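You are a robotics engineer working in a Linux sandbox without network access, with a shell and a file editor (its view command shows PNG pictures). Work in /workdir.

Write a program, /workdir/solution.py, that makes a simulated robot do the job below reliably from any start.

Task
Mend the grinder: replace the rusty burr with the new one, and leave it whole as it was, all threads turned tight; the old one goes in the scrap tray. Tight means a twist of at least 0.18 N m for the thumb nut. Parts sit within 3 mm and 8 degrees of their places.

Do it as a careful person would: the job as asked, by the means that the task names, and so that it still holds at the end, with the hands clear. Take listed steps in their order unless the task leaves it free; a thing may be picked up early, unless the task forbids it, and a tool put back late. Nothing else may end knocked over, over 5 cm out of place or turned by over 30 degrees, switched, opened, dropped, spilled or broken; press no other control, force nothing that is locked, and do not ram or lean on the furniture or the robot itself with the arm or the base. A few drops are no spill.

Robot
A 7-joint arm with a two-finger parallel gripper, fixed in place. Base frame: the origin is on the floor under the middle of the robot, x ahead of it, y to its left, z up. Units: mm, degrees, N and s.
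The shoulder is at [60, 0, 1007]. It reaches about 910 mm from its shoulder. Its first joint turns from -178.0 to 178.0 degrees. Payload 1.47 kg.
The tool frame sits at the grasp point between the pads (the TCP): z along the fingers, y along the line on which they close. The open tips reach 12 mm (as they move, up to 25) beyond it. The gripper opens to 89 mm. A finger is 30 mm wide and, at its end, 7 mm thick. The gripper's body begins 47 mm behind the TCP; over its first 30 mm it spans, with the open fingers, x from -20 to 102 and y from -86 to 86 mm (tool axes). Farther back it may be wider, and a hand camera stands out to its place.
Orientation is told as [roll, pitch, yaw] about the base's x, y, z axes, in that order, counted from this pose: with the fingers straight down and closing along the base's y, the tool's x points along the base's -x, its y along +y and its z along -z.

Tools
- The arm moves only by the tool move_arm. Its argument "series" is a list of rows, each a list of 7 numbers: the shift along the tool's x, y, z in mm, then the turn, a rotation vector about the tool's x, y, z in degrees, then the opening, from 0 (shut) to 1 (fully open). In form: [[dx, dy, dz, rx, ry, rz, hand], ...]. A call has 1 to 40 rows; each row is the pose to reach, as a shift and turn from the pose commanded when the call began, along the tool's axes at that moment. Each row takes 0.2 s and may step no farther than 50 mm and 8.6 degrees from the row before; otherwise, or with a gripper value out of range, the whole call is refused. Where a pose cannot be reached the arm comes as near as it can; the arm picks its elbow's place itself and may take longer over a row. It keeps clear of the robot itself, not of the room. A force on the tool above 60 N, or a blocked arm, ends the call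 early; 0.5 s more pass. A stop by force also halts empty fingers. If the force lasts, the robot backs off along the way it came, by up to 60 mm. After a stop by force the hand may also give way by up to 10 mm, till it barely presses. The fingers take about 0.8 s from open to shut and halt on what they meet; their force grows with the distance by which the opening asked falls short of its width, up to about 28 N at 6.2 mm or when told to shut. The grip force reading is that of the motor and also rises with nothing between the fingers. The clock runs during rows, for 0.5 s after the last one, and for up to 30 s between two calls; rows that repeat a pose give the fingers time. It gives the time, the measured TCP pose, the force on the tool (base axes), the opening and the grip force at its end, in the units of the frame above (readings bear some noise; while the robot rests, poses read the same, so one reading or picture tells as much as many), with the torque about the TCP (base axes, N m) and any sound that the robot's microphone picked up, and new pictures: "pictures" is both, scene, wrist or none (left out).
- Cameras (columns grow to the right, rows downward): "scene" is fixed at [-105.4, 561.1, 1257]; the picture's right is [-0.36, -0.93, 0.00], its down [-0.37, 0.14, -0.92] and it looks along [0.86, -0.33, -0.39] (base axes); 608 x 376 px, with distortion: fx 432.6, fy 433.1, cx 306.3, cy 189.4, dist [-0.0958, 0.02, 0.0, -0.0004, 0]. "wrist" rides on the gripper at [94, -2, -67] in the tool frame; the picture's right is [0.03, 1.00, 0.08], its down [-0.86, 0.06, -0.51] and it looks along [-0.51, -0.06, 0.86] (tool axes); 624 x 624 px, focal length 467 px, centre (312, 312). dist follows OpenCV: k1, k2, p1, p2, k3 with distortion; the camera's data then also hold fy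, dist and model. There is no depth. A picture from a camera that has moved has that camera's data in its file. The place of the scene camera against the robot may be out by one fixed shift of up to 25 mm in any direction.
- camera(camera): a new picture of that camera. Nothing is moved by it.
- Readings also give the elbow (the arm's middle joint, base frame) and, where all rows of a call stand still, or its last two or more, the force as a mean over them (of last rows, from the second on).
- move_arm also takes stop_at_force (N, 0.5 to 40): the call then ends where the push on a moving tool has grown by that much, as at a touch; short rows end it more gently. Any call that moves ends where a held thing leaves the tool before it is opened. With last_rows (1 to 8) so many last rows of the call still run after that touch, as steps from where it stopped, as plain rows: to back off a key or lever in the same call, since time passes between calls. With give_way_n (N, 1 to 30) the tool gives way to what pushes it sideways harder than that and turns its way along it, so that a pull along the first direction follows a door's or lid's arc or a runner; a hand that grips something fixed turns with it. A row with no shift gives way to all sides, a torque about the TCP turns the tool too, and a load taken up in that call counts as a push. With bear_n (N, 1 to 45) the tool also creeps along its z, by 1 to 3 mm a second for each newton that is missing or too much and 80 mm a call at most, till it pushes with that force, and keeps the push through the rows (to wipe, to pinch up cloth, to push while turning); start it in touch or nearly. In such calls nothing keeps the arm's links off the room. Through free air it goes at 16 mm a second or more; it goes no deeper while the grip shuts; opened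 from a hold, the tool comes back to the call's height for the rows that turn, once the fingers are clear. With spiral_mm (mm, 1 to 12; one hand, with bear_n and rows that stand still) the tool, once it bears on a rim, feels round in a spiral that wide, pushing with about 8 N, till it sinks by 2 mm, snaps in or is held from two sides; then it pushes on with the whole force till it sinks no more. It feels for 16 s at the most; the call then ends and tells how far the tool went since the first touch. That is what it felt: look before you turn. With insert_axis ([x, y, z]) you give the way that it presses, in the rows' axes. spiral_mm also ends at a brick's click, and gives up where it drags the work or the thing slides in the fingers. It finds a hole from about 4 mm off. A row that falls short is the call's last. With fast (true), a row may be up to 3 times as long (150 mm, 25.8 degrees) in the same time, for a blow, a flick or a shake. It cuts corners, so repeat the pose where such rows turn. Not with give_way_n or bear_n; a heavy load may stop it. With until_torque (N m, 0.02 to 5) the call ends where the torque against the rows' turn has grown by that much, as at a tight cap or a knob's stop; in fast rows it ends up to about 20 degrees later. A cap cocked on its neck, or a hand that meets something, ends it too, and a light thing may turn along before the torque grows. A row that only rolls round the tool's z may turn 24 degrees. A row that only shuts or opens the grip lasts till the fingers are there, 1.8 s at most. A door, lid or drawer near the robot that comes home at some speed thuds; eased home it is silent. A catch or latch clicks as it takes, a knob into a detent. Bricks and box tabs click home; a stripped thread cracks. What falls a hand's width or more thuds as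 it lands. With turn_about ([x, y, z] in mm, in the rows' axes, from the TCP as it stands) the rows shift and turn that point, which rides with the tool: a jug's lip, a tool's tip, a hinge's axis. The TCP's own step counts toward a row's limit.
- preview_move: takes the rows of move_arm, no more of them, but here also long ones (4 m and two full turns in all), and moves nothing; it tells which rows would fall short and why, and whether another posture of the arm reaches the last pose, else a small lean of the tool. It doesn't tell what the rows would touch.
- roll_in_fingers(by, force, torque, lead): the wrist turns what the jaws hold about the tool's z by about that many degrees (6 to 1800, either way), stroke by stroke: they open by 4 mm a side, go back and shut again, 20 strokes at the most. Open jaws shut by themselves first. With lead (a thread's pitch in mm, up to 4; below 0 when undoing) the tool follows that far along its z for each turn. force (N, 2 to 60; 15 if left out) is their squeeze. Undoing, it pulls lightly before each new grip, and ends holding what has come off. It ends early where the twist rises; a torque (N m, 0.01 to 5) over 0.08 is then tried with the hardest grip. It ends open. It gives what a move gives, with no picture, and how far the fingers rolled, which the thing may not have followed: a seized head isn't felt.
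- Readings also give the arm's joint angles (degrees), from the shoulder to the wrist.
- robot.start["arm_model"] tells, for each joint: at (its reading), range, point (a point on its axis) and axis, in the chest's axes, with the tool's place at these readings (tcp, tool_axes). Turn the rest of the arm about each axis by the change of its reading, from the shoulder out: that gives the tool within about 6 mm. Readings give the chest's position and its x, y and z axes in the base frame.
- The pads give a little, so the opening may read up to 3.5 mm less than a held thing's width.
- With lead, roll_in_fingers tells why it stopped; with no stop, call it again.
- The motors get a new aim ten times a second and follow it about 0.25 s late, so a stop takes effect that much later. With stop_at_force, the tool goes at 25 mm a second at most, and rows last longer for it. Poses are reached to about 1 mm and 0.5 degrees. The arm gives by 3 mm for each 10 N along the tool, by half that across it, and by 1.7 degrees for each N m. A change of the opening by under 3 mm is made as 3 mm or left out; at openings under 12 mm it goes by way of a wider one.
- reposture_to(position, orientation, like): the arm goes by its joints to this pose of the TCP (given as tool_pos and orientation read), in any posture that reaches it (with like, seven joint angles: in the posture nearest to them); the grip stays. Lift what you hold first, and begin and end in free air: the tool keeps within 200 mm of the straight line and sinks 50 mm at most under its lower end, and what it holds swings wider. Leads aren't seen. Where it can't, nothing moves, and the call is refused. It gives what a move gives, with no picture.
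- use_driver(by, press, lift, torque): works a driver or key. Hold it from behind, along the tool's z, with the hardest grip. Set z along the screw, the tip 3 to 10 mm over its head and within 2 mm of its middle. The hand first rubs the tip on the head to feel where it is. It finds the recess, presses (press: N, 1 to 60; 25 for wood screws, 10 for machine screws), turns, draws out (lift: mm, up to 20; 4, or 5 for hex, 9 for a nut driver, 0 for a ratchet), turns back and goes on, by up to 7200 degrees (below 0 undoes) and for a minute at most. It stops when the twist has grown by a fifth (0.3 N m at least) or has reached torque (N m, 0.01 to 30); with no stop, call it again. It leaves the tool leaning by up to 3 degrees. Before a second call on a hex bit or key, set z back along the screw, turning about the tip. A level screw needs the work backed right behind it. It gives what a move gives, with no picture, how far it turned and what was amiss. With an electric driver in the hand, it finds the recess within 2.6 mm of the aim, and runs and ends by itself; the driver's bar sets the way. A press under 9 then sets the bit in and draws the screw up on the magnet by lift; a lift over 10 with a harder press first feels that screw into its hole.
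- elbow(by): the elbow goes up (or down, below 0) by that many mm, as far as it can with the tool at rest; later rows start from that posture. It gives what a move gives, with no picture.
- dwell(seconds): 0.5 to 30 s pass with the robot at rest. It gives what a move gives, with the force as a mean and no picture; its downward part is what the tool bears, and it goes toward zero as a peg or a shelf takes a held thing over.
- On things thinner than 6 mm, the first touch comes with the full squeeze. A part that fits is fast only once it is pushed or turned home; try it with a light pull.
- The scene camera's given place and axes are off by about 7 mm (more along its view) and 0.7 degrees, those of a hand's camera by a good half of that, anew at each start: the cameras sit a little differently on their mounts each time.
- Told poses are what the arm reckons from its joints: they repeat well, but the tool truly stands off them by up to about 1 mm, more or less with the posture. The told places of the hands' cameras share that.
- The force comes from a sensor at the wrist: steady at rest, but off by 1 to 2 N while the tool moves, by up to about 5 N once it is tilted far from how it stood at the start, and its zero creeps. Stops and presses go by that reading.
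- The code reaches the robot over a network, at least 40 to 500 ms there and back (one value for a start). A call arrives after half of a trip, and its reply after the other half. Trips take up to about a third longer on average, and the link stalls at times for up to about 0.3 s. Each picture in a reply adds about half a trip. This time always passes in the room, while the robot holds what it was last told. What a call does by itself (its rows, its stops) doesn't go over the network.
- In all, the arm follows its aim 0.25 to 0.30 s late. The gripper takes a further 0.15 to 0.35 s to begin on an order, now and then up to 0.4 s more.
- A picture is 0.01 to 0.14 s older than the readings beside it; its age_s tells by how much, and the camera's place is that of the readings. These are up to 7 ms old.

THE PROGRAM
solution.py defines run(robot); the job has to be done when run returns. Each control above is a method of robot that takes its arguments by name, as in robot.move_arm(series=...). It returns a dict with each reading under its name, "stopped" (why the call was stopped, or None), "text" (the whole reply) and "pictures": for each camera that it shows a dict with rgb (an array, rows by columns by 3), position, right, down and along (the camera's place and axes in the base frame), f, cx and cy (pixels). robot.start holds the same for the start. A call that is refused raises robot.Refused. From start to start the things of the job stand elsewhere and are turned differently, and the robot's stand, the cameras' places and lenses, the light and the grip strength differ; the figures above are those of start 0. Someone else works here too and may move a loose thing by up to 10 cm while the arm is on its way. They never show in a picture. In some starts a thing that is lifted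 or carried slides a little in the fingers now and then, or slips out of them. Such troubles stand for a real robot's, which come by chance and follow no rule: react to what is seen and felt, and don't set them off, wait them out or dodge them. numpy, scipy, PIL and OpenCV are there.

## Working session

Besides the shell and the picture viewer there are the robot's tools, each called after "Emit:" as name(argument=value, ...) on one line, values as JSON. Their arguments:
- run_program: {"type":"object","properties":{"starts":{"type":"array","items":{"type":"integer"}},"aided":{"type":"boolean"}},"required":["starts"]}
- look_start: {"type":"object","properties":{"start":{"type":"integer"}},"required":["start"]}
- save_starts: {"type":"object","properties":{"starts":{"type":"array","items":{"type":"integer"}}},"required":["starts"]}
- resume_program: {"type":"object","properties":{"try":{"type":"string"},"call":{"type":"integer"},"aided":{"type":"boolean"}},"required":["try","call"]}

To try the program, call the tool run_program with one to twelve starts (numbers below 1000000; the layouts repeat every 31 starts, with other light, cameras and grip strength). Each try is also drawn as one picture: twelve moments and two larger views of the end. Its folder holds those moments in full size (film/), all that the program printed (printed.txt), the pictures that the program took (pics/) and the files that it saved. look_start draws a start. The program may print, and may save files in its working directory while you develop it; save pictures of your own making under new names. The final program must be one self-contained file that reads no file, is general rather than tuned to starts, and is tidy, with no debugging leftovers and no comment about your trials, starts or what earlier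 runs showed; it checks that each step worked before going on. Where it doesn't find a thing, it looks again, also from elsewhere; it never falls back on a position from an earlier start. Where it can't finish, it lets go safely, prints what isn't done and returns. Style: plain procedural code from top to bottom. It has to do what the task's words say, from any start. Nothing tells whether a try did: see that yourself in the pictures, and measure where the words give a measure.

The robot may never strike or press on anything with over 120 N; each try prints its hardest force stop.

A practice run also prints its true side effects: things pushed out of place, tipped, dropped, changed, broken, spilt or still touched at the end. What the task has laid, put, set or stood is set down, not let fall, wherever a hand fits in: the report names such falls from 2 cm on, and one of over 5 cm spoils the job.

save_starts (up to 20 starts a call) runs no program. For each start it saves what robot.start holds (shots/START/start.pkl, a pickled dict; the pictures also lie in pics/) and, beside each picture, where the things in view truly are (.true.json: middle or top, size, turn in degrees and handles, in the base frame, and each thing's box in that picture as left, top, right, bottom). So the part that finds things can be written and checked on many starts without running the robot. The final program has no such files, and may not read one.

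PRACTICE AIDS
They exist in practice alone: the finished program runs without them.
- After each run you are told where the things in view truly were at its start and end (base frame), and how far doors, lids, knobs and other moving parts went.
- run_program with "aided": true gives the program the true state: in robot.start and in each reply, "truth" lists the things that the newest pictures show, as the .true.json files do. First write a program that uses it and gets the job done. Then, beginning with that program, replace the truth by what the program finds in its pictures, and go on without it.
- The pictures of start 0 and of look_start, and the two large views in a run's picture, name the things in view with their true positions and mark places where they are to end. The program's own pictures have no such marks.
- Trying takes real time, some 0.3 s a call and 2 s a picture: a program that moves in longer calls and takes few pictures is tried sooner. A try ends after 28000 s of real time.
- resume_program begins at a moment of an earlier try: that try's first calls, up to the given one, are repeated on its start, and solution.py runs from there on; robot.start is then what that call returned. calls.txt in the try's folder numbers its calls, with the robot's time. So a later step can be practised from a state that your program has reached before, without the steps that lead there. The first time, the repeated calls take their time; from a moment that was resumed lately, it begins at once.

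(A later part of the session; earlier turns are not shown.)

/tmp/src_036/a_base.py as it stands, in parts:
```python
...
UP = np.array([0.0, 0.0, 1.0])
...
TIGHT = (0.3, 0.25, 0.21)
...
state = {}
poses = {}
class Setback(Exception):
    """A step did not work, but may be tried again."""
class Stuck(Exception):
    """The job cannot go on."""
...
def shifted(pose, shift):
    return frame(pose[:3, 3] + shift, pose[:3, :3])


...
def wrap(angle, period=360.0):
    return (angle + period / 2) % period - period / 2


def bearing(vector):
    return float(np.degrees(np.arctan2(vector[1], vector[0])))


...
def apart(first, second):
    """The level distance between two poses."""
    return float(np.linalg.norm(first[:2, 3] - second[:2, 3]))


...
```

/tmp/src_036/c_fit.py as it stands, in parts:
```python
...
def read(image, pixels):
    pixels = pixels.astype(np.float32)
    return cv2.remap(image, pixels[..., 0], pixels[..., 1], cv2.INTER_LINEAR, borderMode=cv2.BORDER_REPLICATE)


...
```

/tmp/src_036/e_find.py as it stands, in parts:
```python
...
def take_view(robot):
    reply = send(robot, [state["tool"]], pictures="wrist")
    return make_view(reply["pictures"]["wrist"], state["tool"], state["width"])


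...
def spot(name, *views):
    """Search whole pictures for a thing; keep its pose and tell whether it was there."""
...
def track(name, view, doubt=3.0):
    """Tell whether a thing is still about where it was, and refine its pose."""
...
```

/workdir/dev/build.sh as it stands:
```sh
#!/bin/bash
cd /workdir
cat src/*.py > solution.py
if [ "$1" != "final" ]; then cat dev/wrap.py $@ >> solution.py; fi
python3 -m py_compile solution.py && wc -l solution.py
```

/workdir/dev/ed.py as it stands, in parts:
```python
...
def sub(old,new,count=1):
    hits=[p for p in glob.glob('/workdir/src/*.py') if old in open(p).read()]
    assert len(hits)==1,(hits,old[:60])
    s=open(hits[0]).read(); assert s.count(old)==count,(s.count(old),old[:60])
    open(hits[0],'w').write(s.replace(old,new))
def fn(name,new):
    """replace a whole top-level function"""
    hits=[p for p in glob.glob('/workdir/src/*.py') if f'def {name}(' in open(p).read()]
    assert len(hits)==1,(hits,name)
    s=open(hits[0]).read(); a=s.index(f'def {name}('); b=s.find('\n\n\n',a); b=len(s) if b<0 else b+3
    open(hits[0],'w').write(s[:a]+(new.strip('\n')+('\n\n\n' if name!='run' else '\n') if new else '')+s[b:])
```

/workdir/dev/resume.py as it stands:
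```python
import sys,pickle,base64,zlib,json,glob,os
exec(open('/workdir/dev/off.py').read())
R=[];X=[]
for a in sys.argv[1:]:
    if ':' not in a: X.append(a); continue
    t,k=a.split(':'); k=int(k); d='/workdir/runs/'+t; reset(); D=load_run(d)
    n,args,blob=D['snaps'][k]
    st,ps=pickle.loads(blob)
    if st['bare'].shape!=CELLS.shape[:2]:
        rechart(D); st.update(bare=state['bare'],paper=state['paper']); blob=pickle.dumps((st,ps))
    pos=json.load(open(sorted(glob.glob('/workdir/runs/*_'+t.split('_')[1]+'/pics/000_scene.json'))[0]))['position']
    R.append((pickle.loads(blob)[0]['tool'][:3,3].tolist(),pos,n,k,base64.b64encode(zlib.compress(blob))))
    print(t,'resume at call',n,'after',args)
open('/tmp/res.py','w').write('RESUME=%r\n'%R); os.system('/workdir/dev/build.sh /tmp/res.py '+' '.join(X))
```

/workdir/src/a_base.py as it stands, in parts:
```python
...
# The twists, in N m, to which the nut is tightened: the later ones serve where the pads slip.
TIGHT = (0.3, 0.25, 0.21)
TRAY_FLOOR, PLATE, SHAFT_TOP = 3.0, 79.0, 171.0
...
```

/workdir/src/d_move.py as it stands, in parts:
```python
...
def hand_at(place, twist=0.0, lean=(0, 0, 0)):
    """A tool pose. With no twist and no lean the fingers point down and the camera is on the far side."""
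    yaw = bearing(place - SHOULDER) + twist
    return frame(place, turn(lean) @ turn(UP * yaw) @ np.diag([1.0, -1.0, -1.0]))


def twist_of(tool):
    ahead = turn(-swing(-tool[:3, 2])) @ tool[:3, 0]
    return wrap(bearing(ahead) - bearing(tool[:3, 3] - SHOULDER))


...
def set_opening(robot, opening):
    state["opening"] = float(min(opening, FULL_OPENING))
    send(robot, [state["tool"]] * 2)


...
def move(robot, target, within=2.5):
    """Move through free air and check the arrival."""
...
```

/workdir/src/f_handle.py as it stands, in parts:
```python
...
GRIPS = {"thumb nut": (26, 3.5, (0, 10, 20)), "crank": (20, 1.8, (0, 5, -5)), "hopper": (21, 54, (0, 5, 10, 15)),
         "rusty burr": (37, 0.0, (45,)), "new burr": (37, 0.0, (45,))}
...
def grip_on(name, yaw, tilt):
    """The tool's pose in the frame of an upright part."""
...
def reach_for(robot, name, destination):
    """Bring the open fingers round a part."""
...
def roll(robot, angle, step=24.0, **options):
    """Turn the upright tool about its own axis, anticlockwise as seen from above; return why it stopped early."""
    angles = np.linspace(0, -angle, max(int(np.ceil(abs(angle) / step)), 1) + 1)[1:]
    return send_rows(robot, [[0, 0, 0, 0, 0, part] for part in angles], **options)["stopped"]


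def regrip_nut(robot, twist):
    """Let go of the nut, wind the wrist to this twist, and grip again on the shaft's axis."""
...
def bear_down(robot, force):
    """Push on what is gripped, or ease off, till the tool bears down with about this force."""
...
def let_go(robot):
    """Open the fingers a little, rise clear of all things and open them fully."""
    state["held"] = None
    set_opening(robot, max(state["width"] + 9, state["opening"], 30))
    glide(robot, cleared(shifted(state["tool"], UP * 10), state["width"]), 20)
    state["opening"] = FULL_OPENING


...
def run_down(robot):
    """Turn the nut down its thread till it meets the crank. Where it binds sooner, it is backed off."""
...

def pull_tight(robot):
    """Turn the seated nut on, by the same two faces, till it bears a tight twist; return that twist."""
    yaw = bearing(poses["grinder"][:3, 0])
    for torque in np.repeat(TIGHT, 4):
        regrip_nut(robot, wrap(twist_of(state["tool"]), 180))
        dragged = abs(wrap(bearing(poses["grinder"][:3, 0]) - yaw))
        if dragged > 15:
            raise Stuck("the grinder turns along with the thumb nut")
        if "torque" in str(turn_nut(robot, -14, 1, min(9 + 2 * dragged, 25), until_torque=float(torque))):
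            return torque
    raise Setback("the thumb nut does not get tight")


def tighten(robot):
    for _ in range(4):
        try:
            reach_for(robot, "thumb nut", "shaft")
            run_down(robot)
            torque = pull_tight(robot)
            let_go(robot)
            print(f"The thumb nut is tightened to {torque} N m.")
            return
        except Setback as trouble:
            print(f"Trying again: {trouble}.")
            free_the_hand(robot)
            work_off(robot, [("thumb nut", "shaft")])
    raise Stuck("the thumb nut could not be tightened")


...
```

```bash
cd /workdir && for d in runs/036_*; do echo ${d: -7} $(grep "track thumb nut" $d/log.txt | grep TRUE | awk '{print $(NF-1),$(NF-2)}' | sed -n '1p;$p') G $(grep "track grinder" $d/log.txt | grep TRUE | awk '{print $(NF-1)}' | sed -n '1p;$p'); done; grep -h sound runs/03[6-9]*/log.txt runs/04*/log.txt | cut -c10- | sort | uniq -c
```

```text
start31 y-73.0 z900.0 y-121.0 z900.0 G y-73.0 y-72.0
start32 y-91.0 z907.0 y96.0 z907.0 G y-91.0 y-91.0
start33 y64.0 z879.0 y75.0 z878.0 G y-96.0 y-96.0
start34 y28.0 z880.0 y18.0 z878.0 G y-15.0 y-15.0
start35 y29.0 z892.0 y156.0 z891.0 G y-52.0 y-53.0
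start36 y73.0 z893.0 y-63.0 z892.0 G y-133.0 y-133.0
start37 y11.0 z912.0 y136.0 z911.0 G y-44.0 y-44.0
start38 y-41.0 z900.0 y40.0 z900.0 G y-41.0 y-41.0
start39 y22.0 z895.0 y105.0 z893.0 G y-130.0 y-130.0
start40 y77.0 z883.0 y45.0 z883.0 G y-58.0 y-58.0
start41 y-114.0 z905.0 y-125.0 z905.0 G y-114.0 y-114.0
start42 y-49.0 z886.0 y21.0 z886.0 G y-49.0 y-49.0
```

```bash
cd /workdir && cat > /tmp/exp.py <<'EOF'
def experiment(robot):
    reach_for(robot, "thumb nut", "shaft")
    run_down(robot)
    def tr():
        take_view(robot); t=_C['truth']
        return 'nut y%s crank y%s gr y%s'%(t['thumb nut']['yaw'],t['crank']['yaw'],t['coffee grinder']['yaw'])
    regrip_nut(robot, wrap(twist_of(state["tool"]), 180))
    bear_down(robot, 9); print(tr())
    for k in range(24):
        roll(robot,-4,2); T=state['reply']['ft_torque'][2]
        print(T,state['width'],[l for l in state['reply']['text'].split('\n') if 'sound' in l] or '',end=' | ')
        if k%4==3: print(tr())
    let_go(robot); print(tr())
EOF
python3 dev/resume.py 036_start34:8 036_start33:8 036_start31:8 036_start38:8 /tmp/exp.py
```

```text
1500 solution.py
036_start34 resume at call 322 after ['thumb nut', 'shaft']
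036_start33 resume at call 320 after ['thumb nut', 'shaft']
036_start31 resume at call 309 after ['thumb nut', 'shaft']
036_start38 resume at call 326 after ['thumb nut', 'shaft']
```

Emit:
resume_program(try="036_start38", call=326, aided=true)

```text
start 38: the program ran to its end; ended at 804 s after 146 calls; force stops 0; side effects: none; picture: runs/043_start38/film.png
truly, at the start (base frame, mm): coffee grinder middle [497.0, 335.0, 827.0], turned -41.0 degrees; new burr middle [302.0, 379.0, 751.0], turned -56.0 degrees; hopper middle [500.0, 338.0, 856.0], turned -41.0 degrees; crank middle [535.0, 308.0, 912.0], turned -41.0 degrees; thumb nut middle [500.0, 338.0, 913.0], turned -41.0 degrees; rusty burr middle [500.0, 338.0, 835.0], turned -41.0 degrees
truly, at the end (base frame, mm): coffee grinder middle [497.0, 335.0, 827.0], turned -41.0 degrees; new burr middle [500.0, 339.0, 835.0], turned -61.0 degrees; hopper middle [500.0, 339.0, 856.0], turned -44.0 degrees; crank middle [533.0, 306.0, 912.0], turned -45.0 degrees; thumb nut middle [500.0, 339.0, 913.0], turned -2.0 degrees; rusty burr middle [747.0, -47.0, 755.0], turned 32.0 degrees; leaflet middle [898.0, 343.0, 878.0], turned -62.0 degrees
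nut y56.0 crank y-42.0 gr y-41.0
0.12 25.2  | 0.15 25.2  | 0.21 25.2  | 0.23 25.2  | nut y40.0 crank y-42.0 gr y-41.0
0.31 25.2  | 0.31 25.2  | 0.42 25.2  | 0.39 25.2  | nut y25.0 crank y-43.0 gr y-41.0
0.49 25.2  | 0.51 25.2  | 0.53 25.2  | 0.67 25.2  | nut y11.0 crank y-44.0 gr y-41.0
0.65 25.2  | 0.7 25.2  | 0.53 25.6  | 0.53 26.0  | nut y0.0 crank y-45.0 gr y-41.0
0.45 26.4  | 0.45 26.8  | 0.36 26.8  | 0.28 27.2  | nut y-1.0 crank y-45.0 gr y-41.0
0.27 26.8  | 0.26 26.8  | 0.22 26.4  | 0.15 26.0  | nut y-2.0 crank y-45.0 gr y-41.0
nut y-2.0 crank y-45.0 gr y-41.0
```

```bash
cd /workdir && cat > /tmp/e.py <<'EOF'
exec(open('/workdir/dev/ed.py').read())
fn('regrip_nut','''
def watch_grinder(robot):
    """See that the grinder is still under the hand, and how it is turned; return the view."""
    view = take_view(robot)
    if not track("grinder", view) and not (spot("grinder", view) and apart(poses["grinder"], state["tool"]) < 5):
        raise Setback("the grinder has shifted")
    return view


def regrip_nut(robot, twist):
    """Let go of the nut, wind the wrist to this twist, and grip again on the shaft's axis."""
    set_opening(robot, GRIPS["thumb nut"][0] * state["scale"] + 10)
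    move(robot, shifted(state["tool"], UP * 2), 1.5)
    if roll(robot, twist - twist_of(state["tool"]), until_torque=0.1):
        raise Setback("the open fingers met something beside the thumb nut")
    track("thumb nut", watch_grinder(robot), 2)
    state["idle torque"] = state["reply"]["ft_torque"][2]
    place = np.append(poses["grinder"][:2, 3], (poses["thumb nut"] @ grip_on("thumb nut", 0, 0))[2, 3])
    move(robot, hand_at(place, twist), 0.5)
    set_opening(robot, 0)
    if abs(state["width"] - GRIPS["thumb nut"][0] * state["scale"]) > 4:
        raise Setback("the fingers missed the thumb nut")
''')
fn('pull_tight','''
def pull_tight(robot):
    """Turn the seated nut on in short steps till it bears a tight twist at rest; return that twist.

    The hand bears down the harder, the more the grinder turns along.
    """
    yaw, dragged, most = bearing(poses["grinder"][:3, 0]), 0.0, 0.0
    for wanted in TIGHT:
        regrip_nut(robot, wrap(twist_of(state["tool"]) - 40, 180) + 40)
        for _ in range(9):
            bear_down(robot, min(9 + 2 * dragged, 25))
            torques = []
            for _ in range(2):
                roll(robot, -np.interp(most, [0.15, 0.28], [6, 4]), 3)
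                torques.append(state["reply"]["ft_torque"][2] - state["idle torque"])
            most = max(most, np.mean(torques))
            if most >= (wanted if dragged < 8 else TIGHT[-1]):
                return most
            watch_grinder(robot)
            dragged = abs(wrap(bearing(poses["grinder"][:3, 0]) - yaw))
            if dragged > 15:
                raise Stuck("the grinder turns along with the thumb nut")
    raise Setback("the thumb nut does not get tight")
''')
sub('{torque} N m.','{torque:.2f} N m.')
sub('TIGHT = (0.3, 0.25, 0.21)','TIGHT = (0.28, 0.24, 0.21)')
EOF
python3 /tmp/e.py && python3 dev/resume.py 036_start34:8 036_start33:8 036_start31:8 036_start38:8 036_start36:8 025_start16:8; cat src/e_find.py
```

```text
1504 solution.py
036_start34 resume at call 322 after ['thumb nut', 'shaft']
036_start33 resume at call 320 after ['thumb nut', 'shaft']
036_start31 resume at call 309 after ['thumb nut', 'shaft']
036_start38 resume at call 326 after ['thumb nut', 'shaft']
036_start36 resume at call 308 after ['thumb nut', 'shaft']
025_start16 resume at call 304 after ['thumb nut', 'shaft']
# ---------------------------------------------------------------- finding things

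def take_view(robot):
    reply = send(robot, [state["tool"]], pictures="wrist")
    return make_view(reply["pictures"]["wrist"], state["tool"], state["width"])


def looking_down(place, distance):
    """The tool pose from which the camera looks straight down on a place."""
    outward = heading(bearing(place - SHOULDER))
    eye = frame(place + UP * distance, np.column_stack([np.cross(outward, UP), -outward, -UP]))
    return eye @ np.linalg.inv(state["bracket"] @ state["mount"])


def look_down(robot, place, distance):
    """A picture of a place from above, past whatever the hand holds."""
    if state["held"]:
        place = place - 0.25 * distance * heading(bearing(place - SHOULDER))
    travel(robot, cleared(looking_down(place, distance), state["width"], 20))
    return take_view(robot)


def sweep(robot):
    """Pictures from above of all that the arm can reach, but for the place of the scene camera's stand."""
    stand = frame(robot.start["pictures"]["scene"]["position"])
    for radius, angles in ((550, (10, 40, 70)), (720, (70, 45, 20, -5)), (550, (-20, -50, -80, 100, 130))):
        for angle in angles:
            tool = within_reach(looking_down(SHOULDER + radius * heading(angle), 280))
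            if apart(tool, stand) > 240 and unwind(robot, tool):
                yield take_view(robot)


def lumps(view):
    """A mask of the grey things that are as thick as a burr, but for those known to be something else."""
    known = hidden_by(view, {name: pose for name, pose in poses.items() if name != "new burr"})
    size = round(14 + 22 * view["f"][0] / (eye_of(view)[2, 3] - state["bench"]))
    disc = cv2.getStructuringElement(cv2.MORPH_ELLIPSE, (size, size))
    grey = ndimage.binary_fill_holes(view["grey"]) & (known == 0)
    return cv2.erode(cv2.morphologyEx(grey.astype(np.uint8), cv2.MORPH_OPEN, disc), None, iterations=3) > 0


def patches(view, name):
    """The outlines, in pixels, of the patches of a picture that have this thing's colour."""
    cues = view["cues"]
    brass = (cues["brass"] > 0.28) & (cues["red"] > 0.08) & (cues["red"] < 0.9 * cues["brass"])
    masks = {"tray": view["steel"], "thumb nut": brass, "grinder": brass, "hopper": cues["green"] > 0.2,
             "rusty burr": cues["red"] > 0.25, "crank": (cues["red"] > 0.35) & (cues["brass"] < 0.35)}
    mask = masks[name] if name in masks else lumps(view)
    mask = cv2.medianBlur((mask & (hidden_by(view, {}) == 0)).astype(np.uint8), 3)
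    mask = cv2.morphologyEx(mask, cv2.MORPH_CLOSE, np.ones((7, 7), np.uint8))
    contours, _ = cv2.findContours(mask, cv2.RETR_LIST, cv2.CHAIN_APPROX_NONE)
    return [contour[:, 0].astype(np.float32) for contour in contours if cv2.contourArea(contour, True) < -10
            and (name == "hopper" or 2 < contour.min() and np.all(contour < np.array(view["size"][::-1]) - 3))]


def bare_round(view, contour):
    """The share of bare bench in a ring round a patch."""
    inner, outer = np.zeros((2, *view["size"]), np.uint8)
    cover(inner, contour, 10)
    cover(outer, contour, 20)
    return float(np.mean(view["bare"][outer > inner]))


def floor_at(name, place):
    """The height of what a loose part would lie on here. The nut may also lodge in the hopper's funnel."""
    ledges = [("grinder", (61, 61), PLATE), ("tray", (57, 44), TRAY_FLOOR)] if name in SEATS else []
    for other, half, height in [("hopper", (31, 31), 41)] * (name == "thumb nut") + ledges:
        if other in poses and np.all(np.abs(apply(np.linalg.inv(poses[other]), place)[:2]) / state["scale"] < half):
            return poses[other][2, 3] + height * state["scale"]
    return state["bench"]


def seat_of(name, yaw):
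    return upright(poses["grinder"][:3, 3] + UP * SEATS[name] * state["scale"], yaw)


def gap_under(name):
    return poses[name][2, 3] - seat_of(name, 0)[2, 3]


def on_shaft(pose):
    return apart(pose, poses["grinder"]) < 6 and tilt_of(pose) < 20 and pose[2, 3] > state["bench"] + 50


def stacked():
    """The parts that sit on the shaft."""
    return [name for name in SEATS if name in poses and name != state["held"] and on_shaft(poses[name])]


def above(name, pose):
    """The other things that may hide this one from the camera."""
    others = {other: place for other, place in poses.items() if other != name and place[2, 3] > pose[2, 3] + 10}
    return {**others, "shaft": poses["grinder"]} if "burr" in name else others


def refit(name, guess, views, doubt):
    """Fit a resting thing that may be off the guess by about this many millimetres."""
    threaded = name in SEATS and on_shaft(guess)
    if threaded:
        tilt = 5 if name == "crank" else 0
        slack = (0.3, 0.3, doubt, tilt, tilt, 4 * doubt)
    elif tilt_of(guess) > 20:
        slack = (doubt, doubt, 1, 6, 6, 4 * doubt)
    else:
        slack = (doubt, doubt, name == "hopper", 0, 0, 4 * doubt)
    distance = np.linalg.norm(eye_of(views[-1])[:3, 3] - guess[:3, 3])
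    reach = max(6, round(doubt * views[-1]["f"][0] / distance))
    pose, quality = fit(name, guess, views, slack, above(name, guess), (reach, max(reach // 2, 4), 3))
    if not threaded:
        pose[2, 3] += foot_of(name, guess) - foot_of(name, pose)
    return pose, quality


def guesses(name, view):
    """Poses in which a thing may rest, given the patches of its colour."""
    anchor, least, most = (np.array(value) * state["scale"] for value in PATCHES[name])
    if name in SEATS and ("burr" not in name or set(stacked()) <= {name}):
        for gap in (0, 9):
            yield from (shifted(seat_of(name, yaw), UP * gap) for yaw in range(0, 360, YAW_STEPS.get(name, 360)))
    for contour in patches(view, name):
        for floor in {floor_at(name, point_at(view, contour.mean(0), state["bench"] + z)) for z in range(10, 140, 40)}:
            patch = point_at(view, contour, floor + anchor[2])[:, :2].astype(np.float32)
            middle, radius = cv2.minEnclosingCircle(patch)
            middle = np.array([*middle, floor + anchor[2]])
            if not least < 2 * radius < most or cv2.contourArea(patch) < 1.2 * radius ** 2:
                continue
            if any(np.linalg.norm(apply(poses[other], PATCHES[other][0]) - middle) < 25
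                   for other in SEATS.keys() & poses.keys() - {name, "hopper"} if not on_shaft(poses[other])):
                continue
            amid_bench = floor > state["bench"] or bare_round(view, contour) > 0.25
            if name in SEATS and not (floor_at(name, middle) == floor and amid_bench):
                continue
            for tipping in [] if name in SEATS and on_shaft(frame(middle)) else [(0, 0, 0)] + TIPPED.get(name, []):
                for yaw in range(0, 360, YAW_STEPS.get(name, 30 if any(tipping) else 360)):
                    pose = frame(axes=turn(UP * yaw) @ turn(tipping))
                    pose[2, 3] = floor - foot_of(name, pose)
                    mark = apply(pose, anchor)
                    yield shifted(pose, point_at(view, project(view, middle), mark[2]) - mark)


def keep(name, pose):
    """Store a pose, turned as before where that looks the same. The grinder takes along what sits on its shaft."""
    if name in ("grinder", "hopper") and tilt_of(pose) < 20:
        yaw = bearing(poses[name][:3, 0])
        pose = upright(pose[:3, 3], yaw + wrap(bearing(pose[:3, 0]) - yaw, 90 if name == "grinder" else 180))
    if name == "grinder":
        for part in stacked():
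            poses[part] = pose @ np.linalg.inv(poses[name]) @ poses[part]
    poses[name] = pose


def spot_tray(view):
    for contour in patches(view, "tray"):
        rim = point_at(view, contour, state["bench"] + 22)[:, :2].astype(np.float32)
        middle, sides, yaw = cv2.minAreaRect(rim)
        if 80 < min(sides) < 135 and 108 < max(sides) < 168 and bare_round(view, contour) > 0.55:
            poses["tray"] = upright((*middle, state["bench"]), yaw + 90 * (sides[1] > sides[0]))
            return True
    return False


def spot(name, *views):
    """Search whole pictures for a thing; keep its pose and tell whether it was there."""
    if name == "tray":
        return any(spot_tray(view) for view in views)
    best, top = None, SURE[name]
    for view in views:
        for guess in guesses(name, view):
            pose, quality = refit(name, guess, [view], 7)
            quality -= 0.12 * (tilt_of(pose) > 20)
            if quality > top:
                best, top = pose, quality
    if best is not None:
        keep(name, best)
    return best is not None


def track(name, view, doubt=3.0):
    """Tell whether a thing is still about where it was, and refine its pose."""
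    if name == "tray":
        return spot_tray(view)
    pose, quality = refit(name, poses[name], [view], doubt)
    found = quality >= SURE[name] and apart(pose, poses[name]) < 3 * doubt
    if found:
        keep(name, pose)
    return found


def middle_of(name):
    corners = np.vstack(corners_of(name, poses[name]))
    return (corners.min(0) + corners.max(0)) / 2


def lookouts(robot, name):
    """Pictures in which to search for a thing: round its last place, then of the whole bench."""
    if name in poses:
        place = np.append(middle_of(name)[:2], state["bench"])
        yield look_down(robot, place, 420)
        for angle in (90, 180, 270, 0):
            yield look_down(robot, place + 130 * heading(bearing(place - SHOULDER) + angle), 420)
    yield from sweep(robot)


def search(robot, name):
    """Find a thing anew, and confirm it from straight above."""
    for view in lookouts(robot, name):
        if spot(name, view):
            place = middle_of(name)
            if spot(name, look_down(robot, place, 280)) and np.linalg.norm(middle_of(name) - place) < 110:
                return
    if name in poses:
        poses[name] = upright((*poses[name][:2, 3], state["bench"]), bearing(poses[name][:3, 0]))
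    raise Stuck(f"the {name} is nowhere to be seen")


def check_lie(robot, name):
    """See on which face the round part under the camera lies, with the help of a second picture from aslant."""
    views, choices = [take_view(robot)], []
    travel(robot, cleared(hand_at(middle_of(name) + UP * 55), state["width"]))
    views.append(take_view(robot))
    for guess in (poses[name], *guesses(name, views[0])):
        if apart(guess, poses[name]) < 40 and not on_shaft(guess):
            tilt = 6 * (tilt_of(guess) > 20)
            pose, quality = fit(name, guess, views, (7, 7, 2, tilt, tilt, 28), above(name, guess), (18, 9, 3))
            # Upside down, the nut has the outline of an upright one, and shows its hole as well.
            choices.append((quality + 0.08 * (name == "thumb nut" and tilt_of(pose) > 160) + 0.03 * (tilt == 0), pose))
    _, pose = max(choices, key=lambda choice: choice[0])
    if max(tilt_of(pose), tilt_of(poses[name])) > 20:
        poses[name] = shifted(pose, UP * (foot_of(name, poses[name]) - foot_of(name, pose)))


def inspect(robot, name, twist=0.0, doubt=3.0):
    """Take a close look at a thing; tell whether it was where it was expected, and else find it."""
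    if name in SEATS and on_shaft(poses[name]):
        travel(robot, hand_at(poses["grinder"][:3, 3] + UP * (190 * state["scale"] + 42), twist))
        view = take_view(robot)
        if not track("grinder", view):
            search(robot, "grinder")
            return False
    else:
        view = look_down(robot, middle_of(name), 280 if name == "tray" else 170)
    if track(name, view, doubt):
        return True
    if not spot(name, view):
        search(robot, name)
    return False


# ---------------------------------------------------------------- the first look round

def spot_grinder(view):
    """The grinder's rough pose from a single picture, with the hopper's size as the measure of its distance."""
    fits = []
    for contour in patches(view, "hopper"):
        middle, radius = cv2.minEnclosingCircle(contour)
        depth = 48 * view["f"][0] / radius
        if 200 < depth < 900:
            rim = apply(eye_of(view), np.append((middle - view["centre"]) / view["f"], 1) * depth)
            fits += [fit("grinder with hopper", upright(rim - UP * 131, yaw), [view], (20, 20, 30, 0, 0, 20),
                         reaches=(20, 10, 5, 3)) for yaw in (0, 30, 60)]
    pose, quality = max(fits, key=lambda found: found[1], default=(None, 0.0))
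    return pose if quality > 0.62 else None


def calibrate(robot, pose):
    """Measure the grinder's pose and size and the camera's mount together, from several sides."""
    views, whole = [], "grinder with hopper"
    state.update(mount=np.eye(4), scale=1.0, calibrated=False)
    for distance, twist in ((450, None), (370, None), (255, 0), (245, 110), (240, -110)):
        place = pose[:3, 3]
        move(robot, looking_down(place, distance) if twist is None else hand_at(place + UP * distance, twist))
        views.append(take_view(robot))
        pose, quality = fit(whole, pose, views, (15, 15, 30, 0, 0, 5), None, (30, 16, 8, 4),
                            0.04, (3, 3, 3, 0.4, 0.4, 0.4))
        if fit(whole, pose, views[-1:], (1, 1, 1, 0, 0, 1))[1] < 0.45:
            return None
    state.update(calibrated=True, bench=pose[2, 3])
    poses["grinder"] = pose
    poses["thumb nut"] = seat_of("thumb nut", 0)
    poses["crank"], _ = max((refit("crank", seat_of("crank", yaw), views[:2], 7) for yaw in range(0, 360, 15)),
                            key=lambda found: found[1])
    pose, quality = fit(whole, pose, views, (10, 10, 10, 0, 0, 5), above("grinder", pose), (5, 3, 3),
                        0.03, (5, 5, 5, 0.6, 0.6, 0.6))
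    poses["grinder"], state["bench"] = pose, pose[2, 3]
    poses["hopper"], _ = max((refit("hopper", seat_of("hopper", yaw), views, 2) for yaw in range(0, 180, 10)),
                             key=lambda found: found[1])
    poses["thumb nut"], _ = refit("thumb nut", seat_of("thumb nut", 0), views, 3)
    poses["rusty burr"] = seat_of("rusty burr", 0)
    for name in ("hopper", "crank"):
        yaw = bearing(poses[name][:3, 0]) - bearing(pose[:3, 0])
        state["yaws"][name] = yaw - wrap(yaw, 90) * (abs(wrap(yaw, 90)) < 12)
    return views if quality > 0.7 else None


def chart(views):
    """Map the bare bench, and note where paper stands."""
    cells = np.dstack([CELLS, np.full(CELLS.shape[:2], state["bench"])])
    bare, paper = np.zeros((2, *CELLS.shape[:2]), bool)
    for view in views:
        pixels = project(view, cells)
        inside = np.all((pixels > 4) & (pixels < np.array(view["size"][::-1]) - 5), axis=2)
        bare |= inside & (read(view["bare"].astype(np.float32), pixels) > 0.5)
        paper |= inside & (read(view["paper"].astype(np.float32), pixels) > 0.5)
    state["bare"] = ndimage.binary_closing(bare, iterations=3)
    paper &= ~state["bare"] & (np.linalg.norm(CELLS - poses["tray"][:2, 3], axis=2) > 90)
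    heights = np.minimum(2 * CELL * ndimage.distance_transform_edt(~state["bare"]), 200)
    state["paper"] = np.float32(ndimage.binary_dilation(paper, iterations=6) * (state["bench"] + 30 + heights))


def survey(robot):
    """Find the grinder, the new burr, the tray and the free room on the bench."""
    views, close = [], None
    for view in sweep(robot):
        views.append(view)
        if len(views) >= 3:
            rough = (spot_grinder(seen) for seen in (views if len(views) == 3 else views[-1:]))
            close = next(filter(None, (calibrate(robot, pose) for pose in rough if pose is not None)), None)
            if close:
                break
    if not close:
        raise Setback("the grinder is nowhere to be seen")
    views += close[:2]
    for name in ("tray", "new burr"):
        if not spot(name, *views):
            search(robot, name)
    chart(views)
```

Emit:
resume_program(try="036_start34", call=322, aided=true)

```text
start 34: the program ran to its end; ended at 621 s after 0 calls; force stops 0; side effects: none; picture: runs/044_start34/film.png
truly, at the start (base frame, mm): coffee grinder middle [673.0, 305.0, 812.0], turned -15.0 degrees; new burr middle [537.0, 425.0, 743.0], turned 33.0 degrees; hopper middle [674.0, 308.0, 838.0], turned -15.0 degrees; crank middle [716.0, 297.0, 886.0], turned -15.0 degrees; thumb nut middle [674.0, 308.0, 892.0], turned 28.0 degrees; mill scrap top [768.0, 113.0, 734.0], turned -59.0 degrees
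truly, at the end (base frame, mm): coffee grinder middle [673.0, 306.0, 812.0], turned -15.0 degrees; new burr middle [674.0, 309.0, 819.0], turned 31.0 degrees; hopper middle [674.0, 309.0, 838.0], turned -15.0 degrees; crank middle [716.0, 298.0, 886.0], turned -15.0 degrees; thumb nut middle [674.0, 309.0, 897.0], turned 104.0 degrees; rusty burr middle [769.0, 111.0, 747.0], turned -32.0 degrees; mill scrap top [768.0, 113.0, 734.0], turned -59.0 degrees; scrap tray middle [768.0, 113.0, 743.0], turned -59.0 degrees; leaflet middle [887.0, 524.0, 869.0], turned -46.0 degrees
Traceback (most recent call last):
  File "solution.py", line 1501, in run
    try: (_resume if 'RESUME' in globals() else _run)(_Robot(robot))
         ~~~~~~~~~~~~~~~~~~~~~~~~~~~~~~~~~~~~~~~~~~~~^^^^^^^^^^^^^^^
  File "solution.py", line 1497, in _resume
    work_off(robot,STEPS[k:])
    ~~~~~~~~^^^^^^^^^^^^^^^^^
  File "solution.py", line 1296, in work_off
    name, destination = steps[0]
                        ~~~~~^^^
IndexError: list index out of range
```

Emit:
resume_program(try="036_start33", call=320, aided=true)

```text
start 33: the program ran to its end; ended at 573 s after 0 calls; force stops 0; side effects: none; picture: runs/045_start33/film.png
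truly, at the start (base frame, mm): coffee grinder middle [539.0, 457.0, 812.0], turned -96.0 degrees; new burr middle [310.0, 608.0, 743.0], turned -106.0 degrees; hopper middle [542.0, 456.0, 838.0], turned -96.0 degrees; crank middle [538.0, 414.0, 888.0], turned -96.0 degrees; thumb nut middle [542.0, 456.0, 890.0], turned 64.0 degrees; mill scrap top [694.0, 240.0, 735.0], turned -30.0 degrees
truly, at the end (base frame, mm): coffee grinder middle [539.0, 458.0, 812.0], turned -96.0 degrees; new burr middle [543.0, 458.0, 819.0], turned -127.0 degrees; hopper middle [543.0, 457.0, 838.0], turned -97.0 degrees; crank middle [538.0, 414.0, 885.0], turned -96.0 degrees; thumb nut middle [543.0, 458.0, 895.0], turned 139.0 degrees; rusty burr middle [694.0, 240.0, 747.0], turned 5.0 degrees; mill scrap top [695.0, 241.0, 735.0], turned -30.0 degrees; leaflet middle [630.0, 727.0, 860.0], turned -49.0 degrees; scrap tray middle [695.0, 241.0, 743.0], turned -30.0 degrees
Traceback (most recent call last):
  File "solution.py", line 1501, in run
    try: (_resume if 'RESUME' in globals() else _run)(_Robot(robot))
         ~~~~~~~~~~~~~~~~~~~~~~~~~~~~~~~~~~~~~~~~~~~~^^^^^^^^^^^^^^^
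  File "solution.py", line 1497, in _resume
    work_off(robot,STEPS[k:])
    ~~~~~~~~^^^^^^^^^^^^^^^^^
  File "solution.py", line 1296, in work_off
    name, destination = steps[0]
                        ~~~~~^^^
IndexError: list index out of range
```

```bash
cd /workdir && cat src/c_fit.py
```

```text
# ---------------------------------------------------------------- fitting shapes to pictures

def fingertip(width):
    """How far the tips reach beyond the TCP at this opening."""
    return float(np.interp(width, [0, 22, 40, 53, 71, 89], [24.6, 25.3, 24.2, 22.5, 18.5, 12.3]))


def finger_pieces(width):
    tip, pieces = fingertip(width), []
    for side in (-1, 1):
        pad, back, knuckle, link = side * (width / 2 + np.array([0, 7.5, 15, 42]))
        pieces.append(box((-15, 15), (pad, back), (tip, tip - 40)))
        pieces.append(box((-15, 15), (pad, knuckle), (tip - 17, tip - 50)))
        pieces.append(np.vstack([box((-17, 17), (pad, knuckle + side * 3), (tip - 38,)),
                                 box((-17, 17), (side * 5, link), (-55,))]))
    return pieces


def surfaces(colour):
    """Masks of the bare bench, of paper, of other grey things, and of the rough grey of steel."""
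    sharp, soft = colour.mean(2), cv2.GaussianBlur(colour, (0, 0), 2)
    light = soft.mean(2) + 0.02
    tint = np.ptp(soft, axis=2) / light
    rough = cv2.GaussianBlur(np.abs(sharp - cv2.GaussianBlur(sharp, (0, 0), 3)), (0, 0), 2) / light
    grey = (tint < 0.2) & (light > 0.5)
    rough -= 1.3 * np.median(np.append(rough[grey], 0.005))
    labels, _ = ndimage.label(ndimage.binary_opening(grey & (rough < 0.011), iterations=3))
    bare = labels == 1 + np.argmax(np.bincount(labels.ravel(), minlength=2)[1:])
    coloured = ndimage.binary_opening(tint > 0.3, iterations=4)
    return {"bare": bare, "paper": (labels > 0) & ~bare & (light > 1.1), "grey": ~bare & ~coloured,
            "steel": (rough > 0.018) & ~ndimage.binary_dilation(coloured, iterations=8)}


def make_view(picture, tool, width):
    """Turn a wrist picture into maps of the cues that tell the things apart, with the bench top as grey."""
    rgb = cv2.GaussianBlur(np.asarray(picture["rgb"], np.float32), (0, 0), 0.7)
    sample = rgb[::6, ::6].reshape(-1, 3)
    balanced = sample / state["grey"]
    plain = (balanced.min(1) > 0.75 * balanced.max(1)) & (balanced.mean(1) > 0.55)
    if plain.mean() > 0.05:
        state["grey"] = np.median(sample[plain], axis=0)
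    colour = (rgb / state["grey"]).astype(np.float32)
    r, g, b = np.moveaxis(colour, 2, 0)
    green = np.clip((np.minimum(g, 1.5 * b) - r) / (g + r + 0.12), 0, 0.3)
    cues = {"dark": -np.minimum(np.maximum(r, g), 1.2), "shade": -2 * g, "any": (r + g + b) / 2,
            "green": 2 * green, "not green": -2 * green,
            "brass": np.clip((np.minimum(g, 1.1 * r) - b) / (g + b + 0.12), 0, 0.5) * 1.5,
            "red": np.clip((r - g) / (r + g + 0.12), 0, 0.35) * 2,
            "rust": np.clip((r - g) / (r + g + 0.6), 0, 0.15) * 4}
    axes = Rotation.from_matrix(np.column_stack([picture["right"], picture["down"], picture["along"]])).as_matrix()
    return {"colour": colour, "cues": cues, **surfaces(colour), "told": frame(picture["position"], axes),
            "f": np.array([picture["f"], picture.get("fy", picture["f"])]), "tool": tool, "width": width,
            "centre": np.array([picture["cx"], picture["cy"]]) - 0.5, "size": rgb.shape[:2]}


def eye_of(view):
    return view["told"] @ state["mount"]


def project(view, points, mount=None):
    eye = eye_of(view) if mount is None else view["told"] @ mount
    local = (points - eye[:3, 3]) @ eye[:3, :3]
    return view["centre"] + view["f"] * local[..., :2] / np.maximum(local[..., 2:], 5.0)


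def point_at(view, pixels, height):
    """Where the rays through pixels meet the level plane at this height."""
    eye = eye_of(view)
    rays = ((np.asarray(pixels) - view["centre"]) / view["f"]) @ eye[:3, :2].T + eye[:3, 2]
    return eye[:3, 3] + rays * (height - eye[2, 3]) / rays[..., 2:]


def read(image, pixels):
    pixels = pixels.astype(np.float32)
    return cv2.remap(image, pixels[..., 0], pixels[..., 1], cv2.INTER_LINEAR, borderMode=cv2.BORDER_REPLICATE)


def cover(mask, pixels, margin):
    hull = cv2.convexHull(np.round(np.clip(pixels, -5000, 5000)).astype(np.int32))
    cv2.fillConvexPoly(mask, hull, 1)
    if margin:
        cv2.polylines(mask, [hull], True, 1, 2 * margin)


def corners_of(name, pose):
    return [apply(pose, corners * state["scale"]) for corners, _, hides in SHAPES[name] if hides]


def foot_of(name, pose):
    return min(corners[:, 2].min() for corners in corners_of(name, pose))


def hidden_by(view, others):
    """The pixels that the fingers and some other things, given by name and pose, cover."""
    mask = np.zeros(view["size"], np.uint8)
    for corners in finger_pieces(view["width"]):
        cover(mask, project(view, apply(view["tool"], corners)), 3 if state["calibrated"] else 20)
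    for name, pose in others.items():
        for corners in corners_of(name, pose):
            cover(mask, project(view, corners), 5)
    return mask


def outline(view, name, pose, hidden):
    """The visible edges of a thing: for each piece its cue, and points in the thing's frame, pixels and normals."""
    hidden, edges = hidden.copy(), []
    eye_level = (np.linalg.inv(pose) @ eye_of(view))[2, 3] / state["scale"]
    pieces = [(project(view, apply(pose, piece[0] * state["scale"])), *piece) for piece in SHAPES[name]]
    while pieces:
        pixels, corners, cue, hides = pieces.pop()
        if cue and (hides or (eye_level - corners[0, 2]) * corners[0, 2] >= 0):
            order = cv2.convexHull(pixels.astype(np.float32), returnPoints=False)[:, 0]
            order = np.append(order, order[0])
            sides = np.diff(pixels[order], axis=0)
            lengths = np.linalg.norm(sides, axis=1) + 1e-9
            run = np.append(0, np.cumsum(lengths))
            marks = np.arange(1.5, run[-1], 3.0)
            side = np.searchsorted(run, marks) - 1
            points = np.column_stack([np.interp(marks, run, corners[order, k]) for k in range(3)])
            spots = project(view, apply(pose, points * state["scale"]))
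            normals = sides[side][:, ::-1] * [1, -1] / lengths[side, None]
            # The nut is all of one colour, so that its pieces show no edges against each other.
            blank = hidden.copy()
            for behind in pieces if name == "thumb nut" and hides else []:
                cover(blank, behind[0], 0)
            seen = np.all((spots > 4) & (spots < np.array(view["size"][::-1]) - 5), axis=1)
            seen[seen] = blank[tuple(np.round(spots[seen]).astype(int).T[::-1])] == 0
            if seen.any():
                edges.append((cue, points[seen], spots[seen], normals[seen]))
        if hides:
            cover(hidden, pixels, 2 * (name != "thumb nut"))
    return edges


def match_edges(view, name, pose, hidden, reach):
    """Search across the outline for the picture's edges: points, matched pixels, normals, offsets, success."""
    steps, found = np.arange(-reach - 2, reach + 2.01, 0.5), []
    for cue, points, spots, normals in outline(view, name, pose, hidden):
        profile = read(view["cues"][cue], spots[:, None] + steps[None, :, None] * normals[:, None])
        profile = ndimage.gaussian_filter1d(profile, 1.2, axis=1, mode="nearest")
        drop = profile[:, :-6] - profile[:, 6:]
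        drop = np.abs(drop) if cue == "any" else drop
        best = 1 + np.argmax(drop[:, 1:-1] * (1 - 0.4 * (steps[4:-4] / reach) ** 2), axis=1)
        before, peak, after = (drop[np.arange(len(best)), best + k] for k in (-1, 0, 1))
        bend = np.minimum(before - 2 * peak + after, -1e-6)
        offsets = steps[3:-3][best] + 0.5 * np.clip((before - after) / (2 * bend), -1.5, 1.5)
        found.append((points, spots + normals * offsets[:, None], normals, offsets, peak > 0.07))
    if not found:
        return np.zeros((0, 3)), np.zeros((0, 2)), np.zeros((0, 2)), np.zeros(0), np.zeros(0, bool)
    return tuple(np.concatenate(column) for column in zip(*found))


def fit(name, guess, views, slack, others=None, reaches=(12, 6, 3), scale_slack=0.0, mount_slack=(0,) * 6):
    """Refine a thing's pose on its edges; return it and the share of its outline that the pictures bear out.

    slack says how far the guess may be off: along and about the base's axes, with 0 for what is known.
    The common scale of the parts and the camera's mount are refined too where they are given slack.
    """
    spread = np.array([*slack, scale_slack, *mount_slack], float)
    free = np.flatnonzero(spread)
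    scale, mount, values = state["scale"], state["mount"], np.zeros(len(free))
    masks = [hidden_by(view, others or {}) for view in views]

    def unpack(values):
        change = np.zeros(len(spread))
        change[free] = values * spread[free]
        return (frame(guess[:3, 3] + change[:3], turn(change[3:6]) @ guess[:3, :3]),
                scale * (1 + change[6]), mount @ frame(change[7:10], turn(change[10:])))

    def misses(values, matches):
        pose, size, eye = unpack(values)
        return np.concatenate([((project(view, apply(pose, points * size), eye) - targets) * normals).sum(1)[good]
                               for view, (points, targets, normals, _, good) in zip(views, matches)])

    pose = guess
    for reach in reaches:
        matches = [match_edges(view, name, pose, mask, reach) for view, mask in zip(views, masks)]
        for _ in range(4):
            miss = misses(values, matches)
            slopes = np.column_stack([(misses(values + step, matches) - miss) / 1e-3
                                      for step in 1e-3 * np.eye(len(free))])
            weighted = slopes.T / (1 + (miss / (0.25 * reach)) ** 2) / 4
            values = values - np.linalg.solve(weighted @ slopes + np.eye(len(free)), weighted @ miss + values)
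        pose, state["scale"], state["mount"] = unpack(values)
    total = sum(len(match[0]) for match in matches)
    allowed = max(1.3, 0.8 * views[-1]["f"][0] / np.linalg.norm(eye_of(views[-1])[:3, 3] - pose[:3, 3]))
    return pose, float(np.sum(np.abs(misses(values, matches)) < allowed)) / max(total, 35)
```

```bash
cd /workdir && sed -i 's/        work_off(robot,STEPS\[k:\])/        if STEPS[k:]: work_off(robot,STEPS[k:])/' dev/wrap.py && python3 dev/resume.py 036_start34:8 036_start33:8
```

```text
1504 solution.py
036_start34 resume at call 322 after ['thumb nut', 'shaft']
036_start33 resume at call 320 after ['thumb nut', 'shaft']
```

Emit:
resume_program(try="036_start34", call=322, aided=true)

```text
start 34: the program ran to its end; ended at 879 s after 154 calls; force stops 0; side effects: none; picture: runs/046_start34/film.png
truly, at the start (base frame, mm): coffee grinder middle [673.0, 305.0, 812.0], turned -15.0 degrees; new burr middle [537.0, 425.0, 743.0], turned 33.0 degrees; hopper middle [674.0, 308.0, 838.0], turned -15.0 degrees; crank middle [716.0, 297.0, 886.0], turned -15.0 degrees; thumb nut middle [674.0, 308.0, 892.0], turned 28.0 degrees; mill scrap top [768.0, 113.0, 734.0], turned -59.0 degrees
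truly, at the end (base frame, mm): coffee grinder middle [673.0, 305.0, 812.0], turned -15.0 degrees; new burr middle [674.0, 309.0, 819.0], turned 31.0 degrees; hopper middle [674.0, 309.0, 838.0], turned -15.0 degrees; crank middle [714.0, 295.0, 889.0], turned -20.0 degrees; thumb nut middle [674.0, 309.0, 890.0], turned 13.0 degrees; rusty burr middle [769.0, 111.0, 747.0], turned -32.0 degrees; mill scrap top [768.0, 113.0, 734.0], turned -59.0 degrees; scrap tray middle [768.0, 113.0, 743.0], turned -59.0 degrees
The thumb nut is tightened to 0.29 N m.
[]
```

```bash
cd /workdir && rm -rf /tmp/src_047 && cp -r src /tmp/src_047 && dev/build.sh
```

```text
1503 solution.py
```

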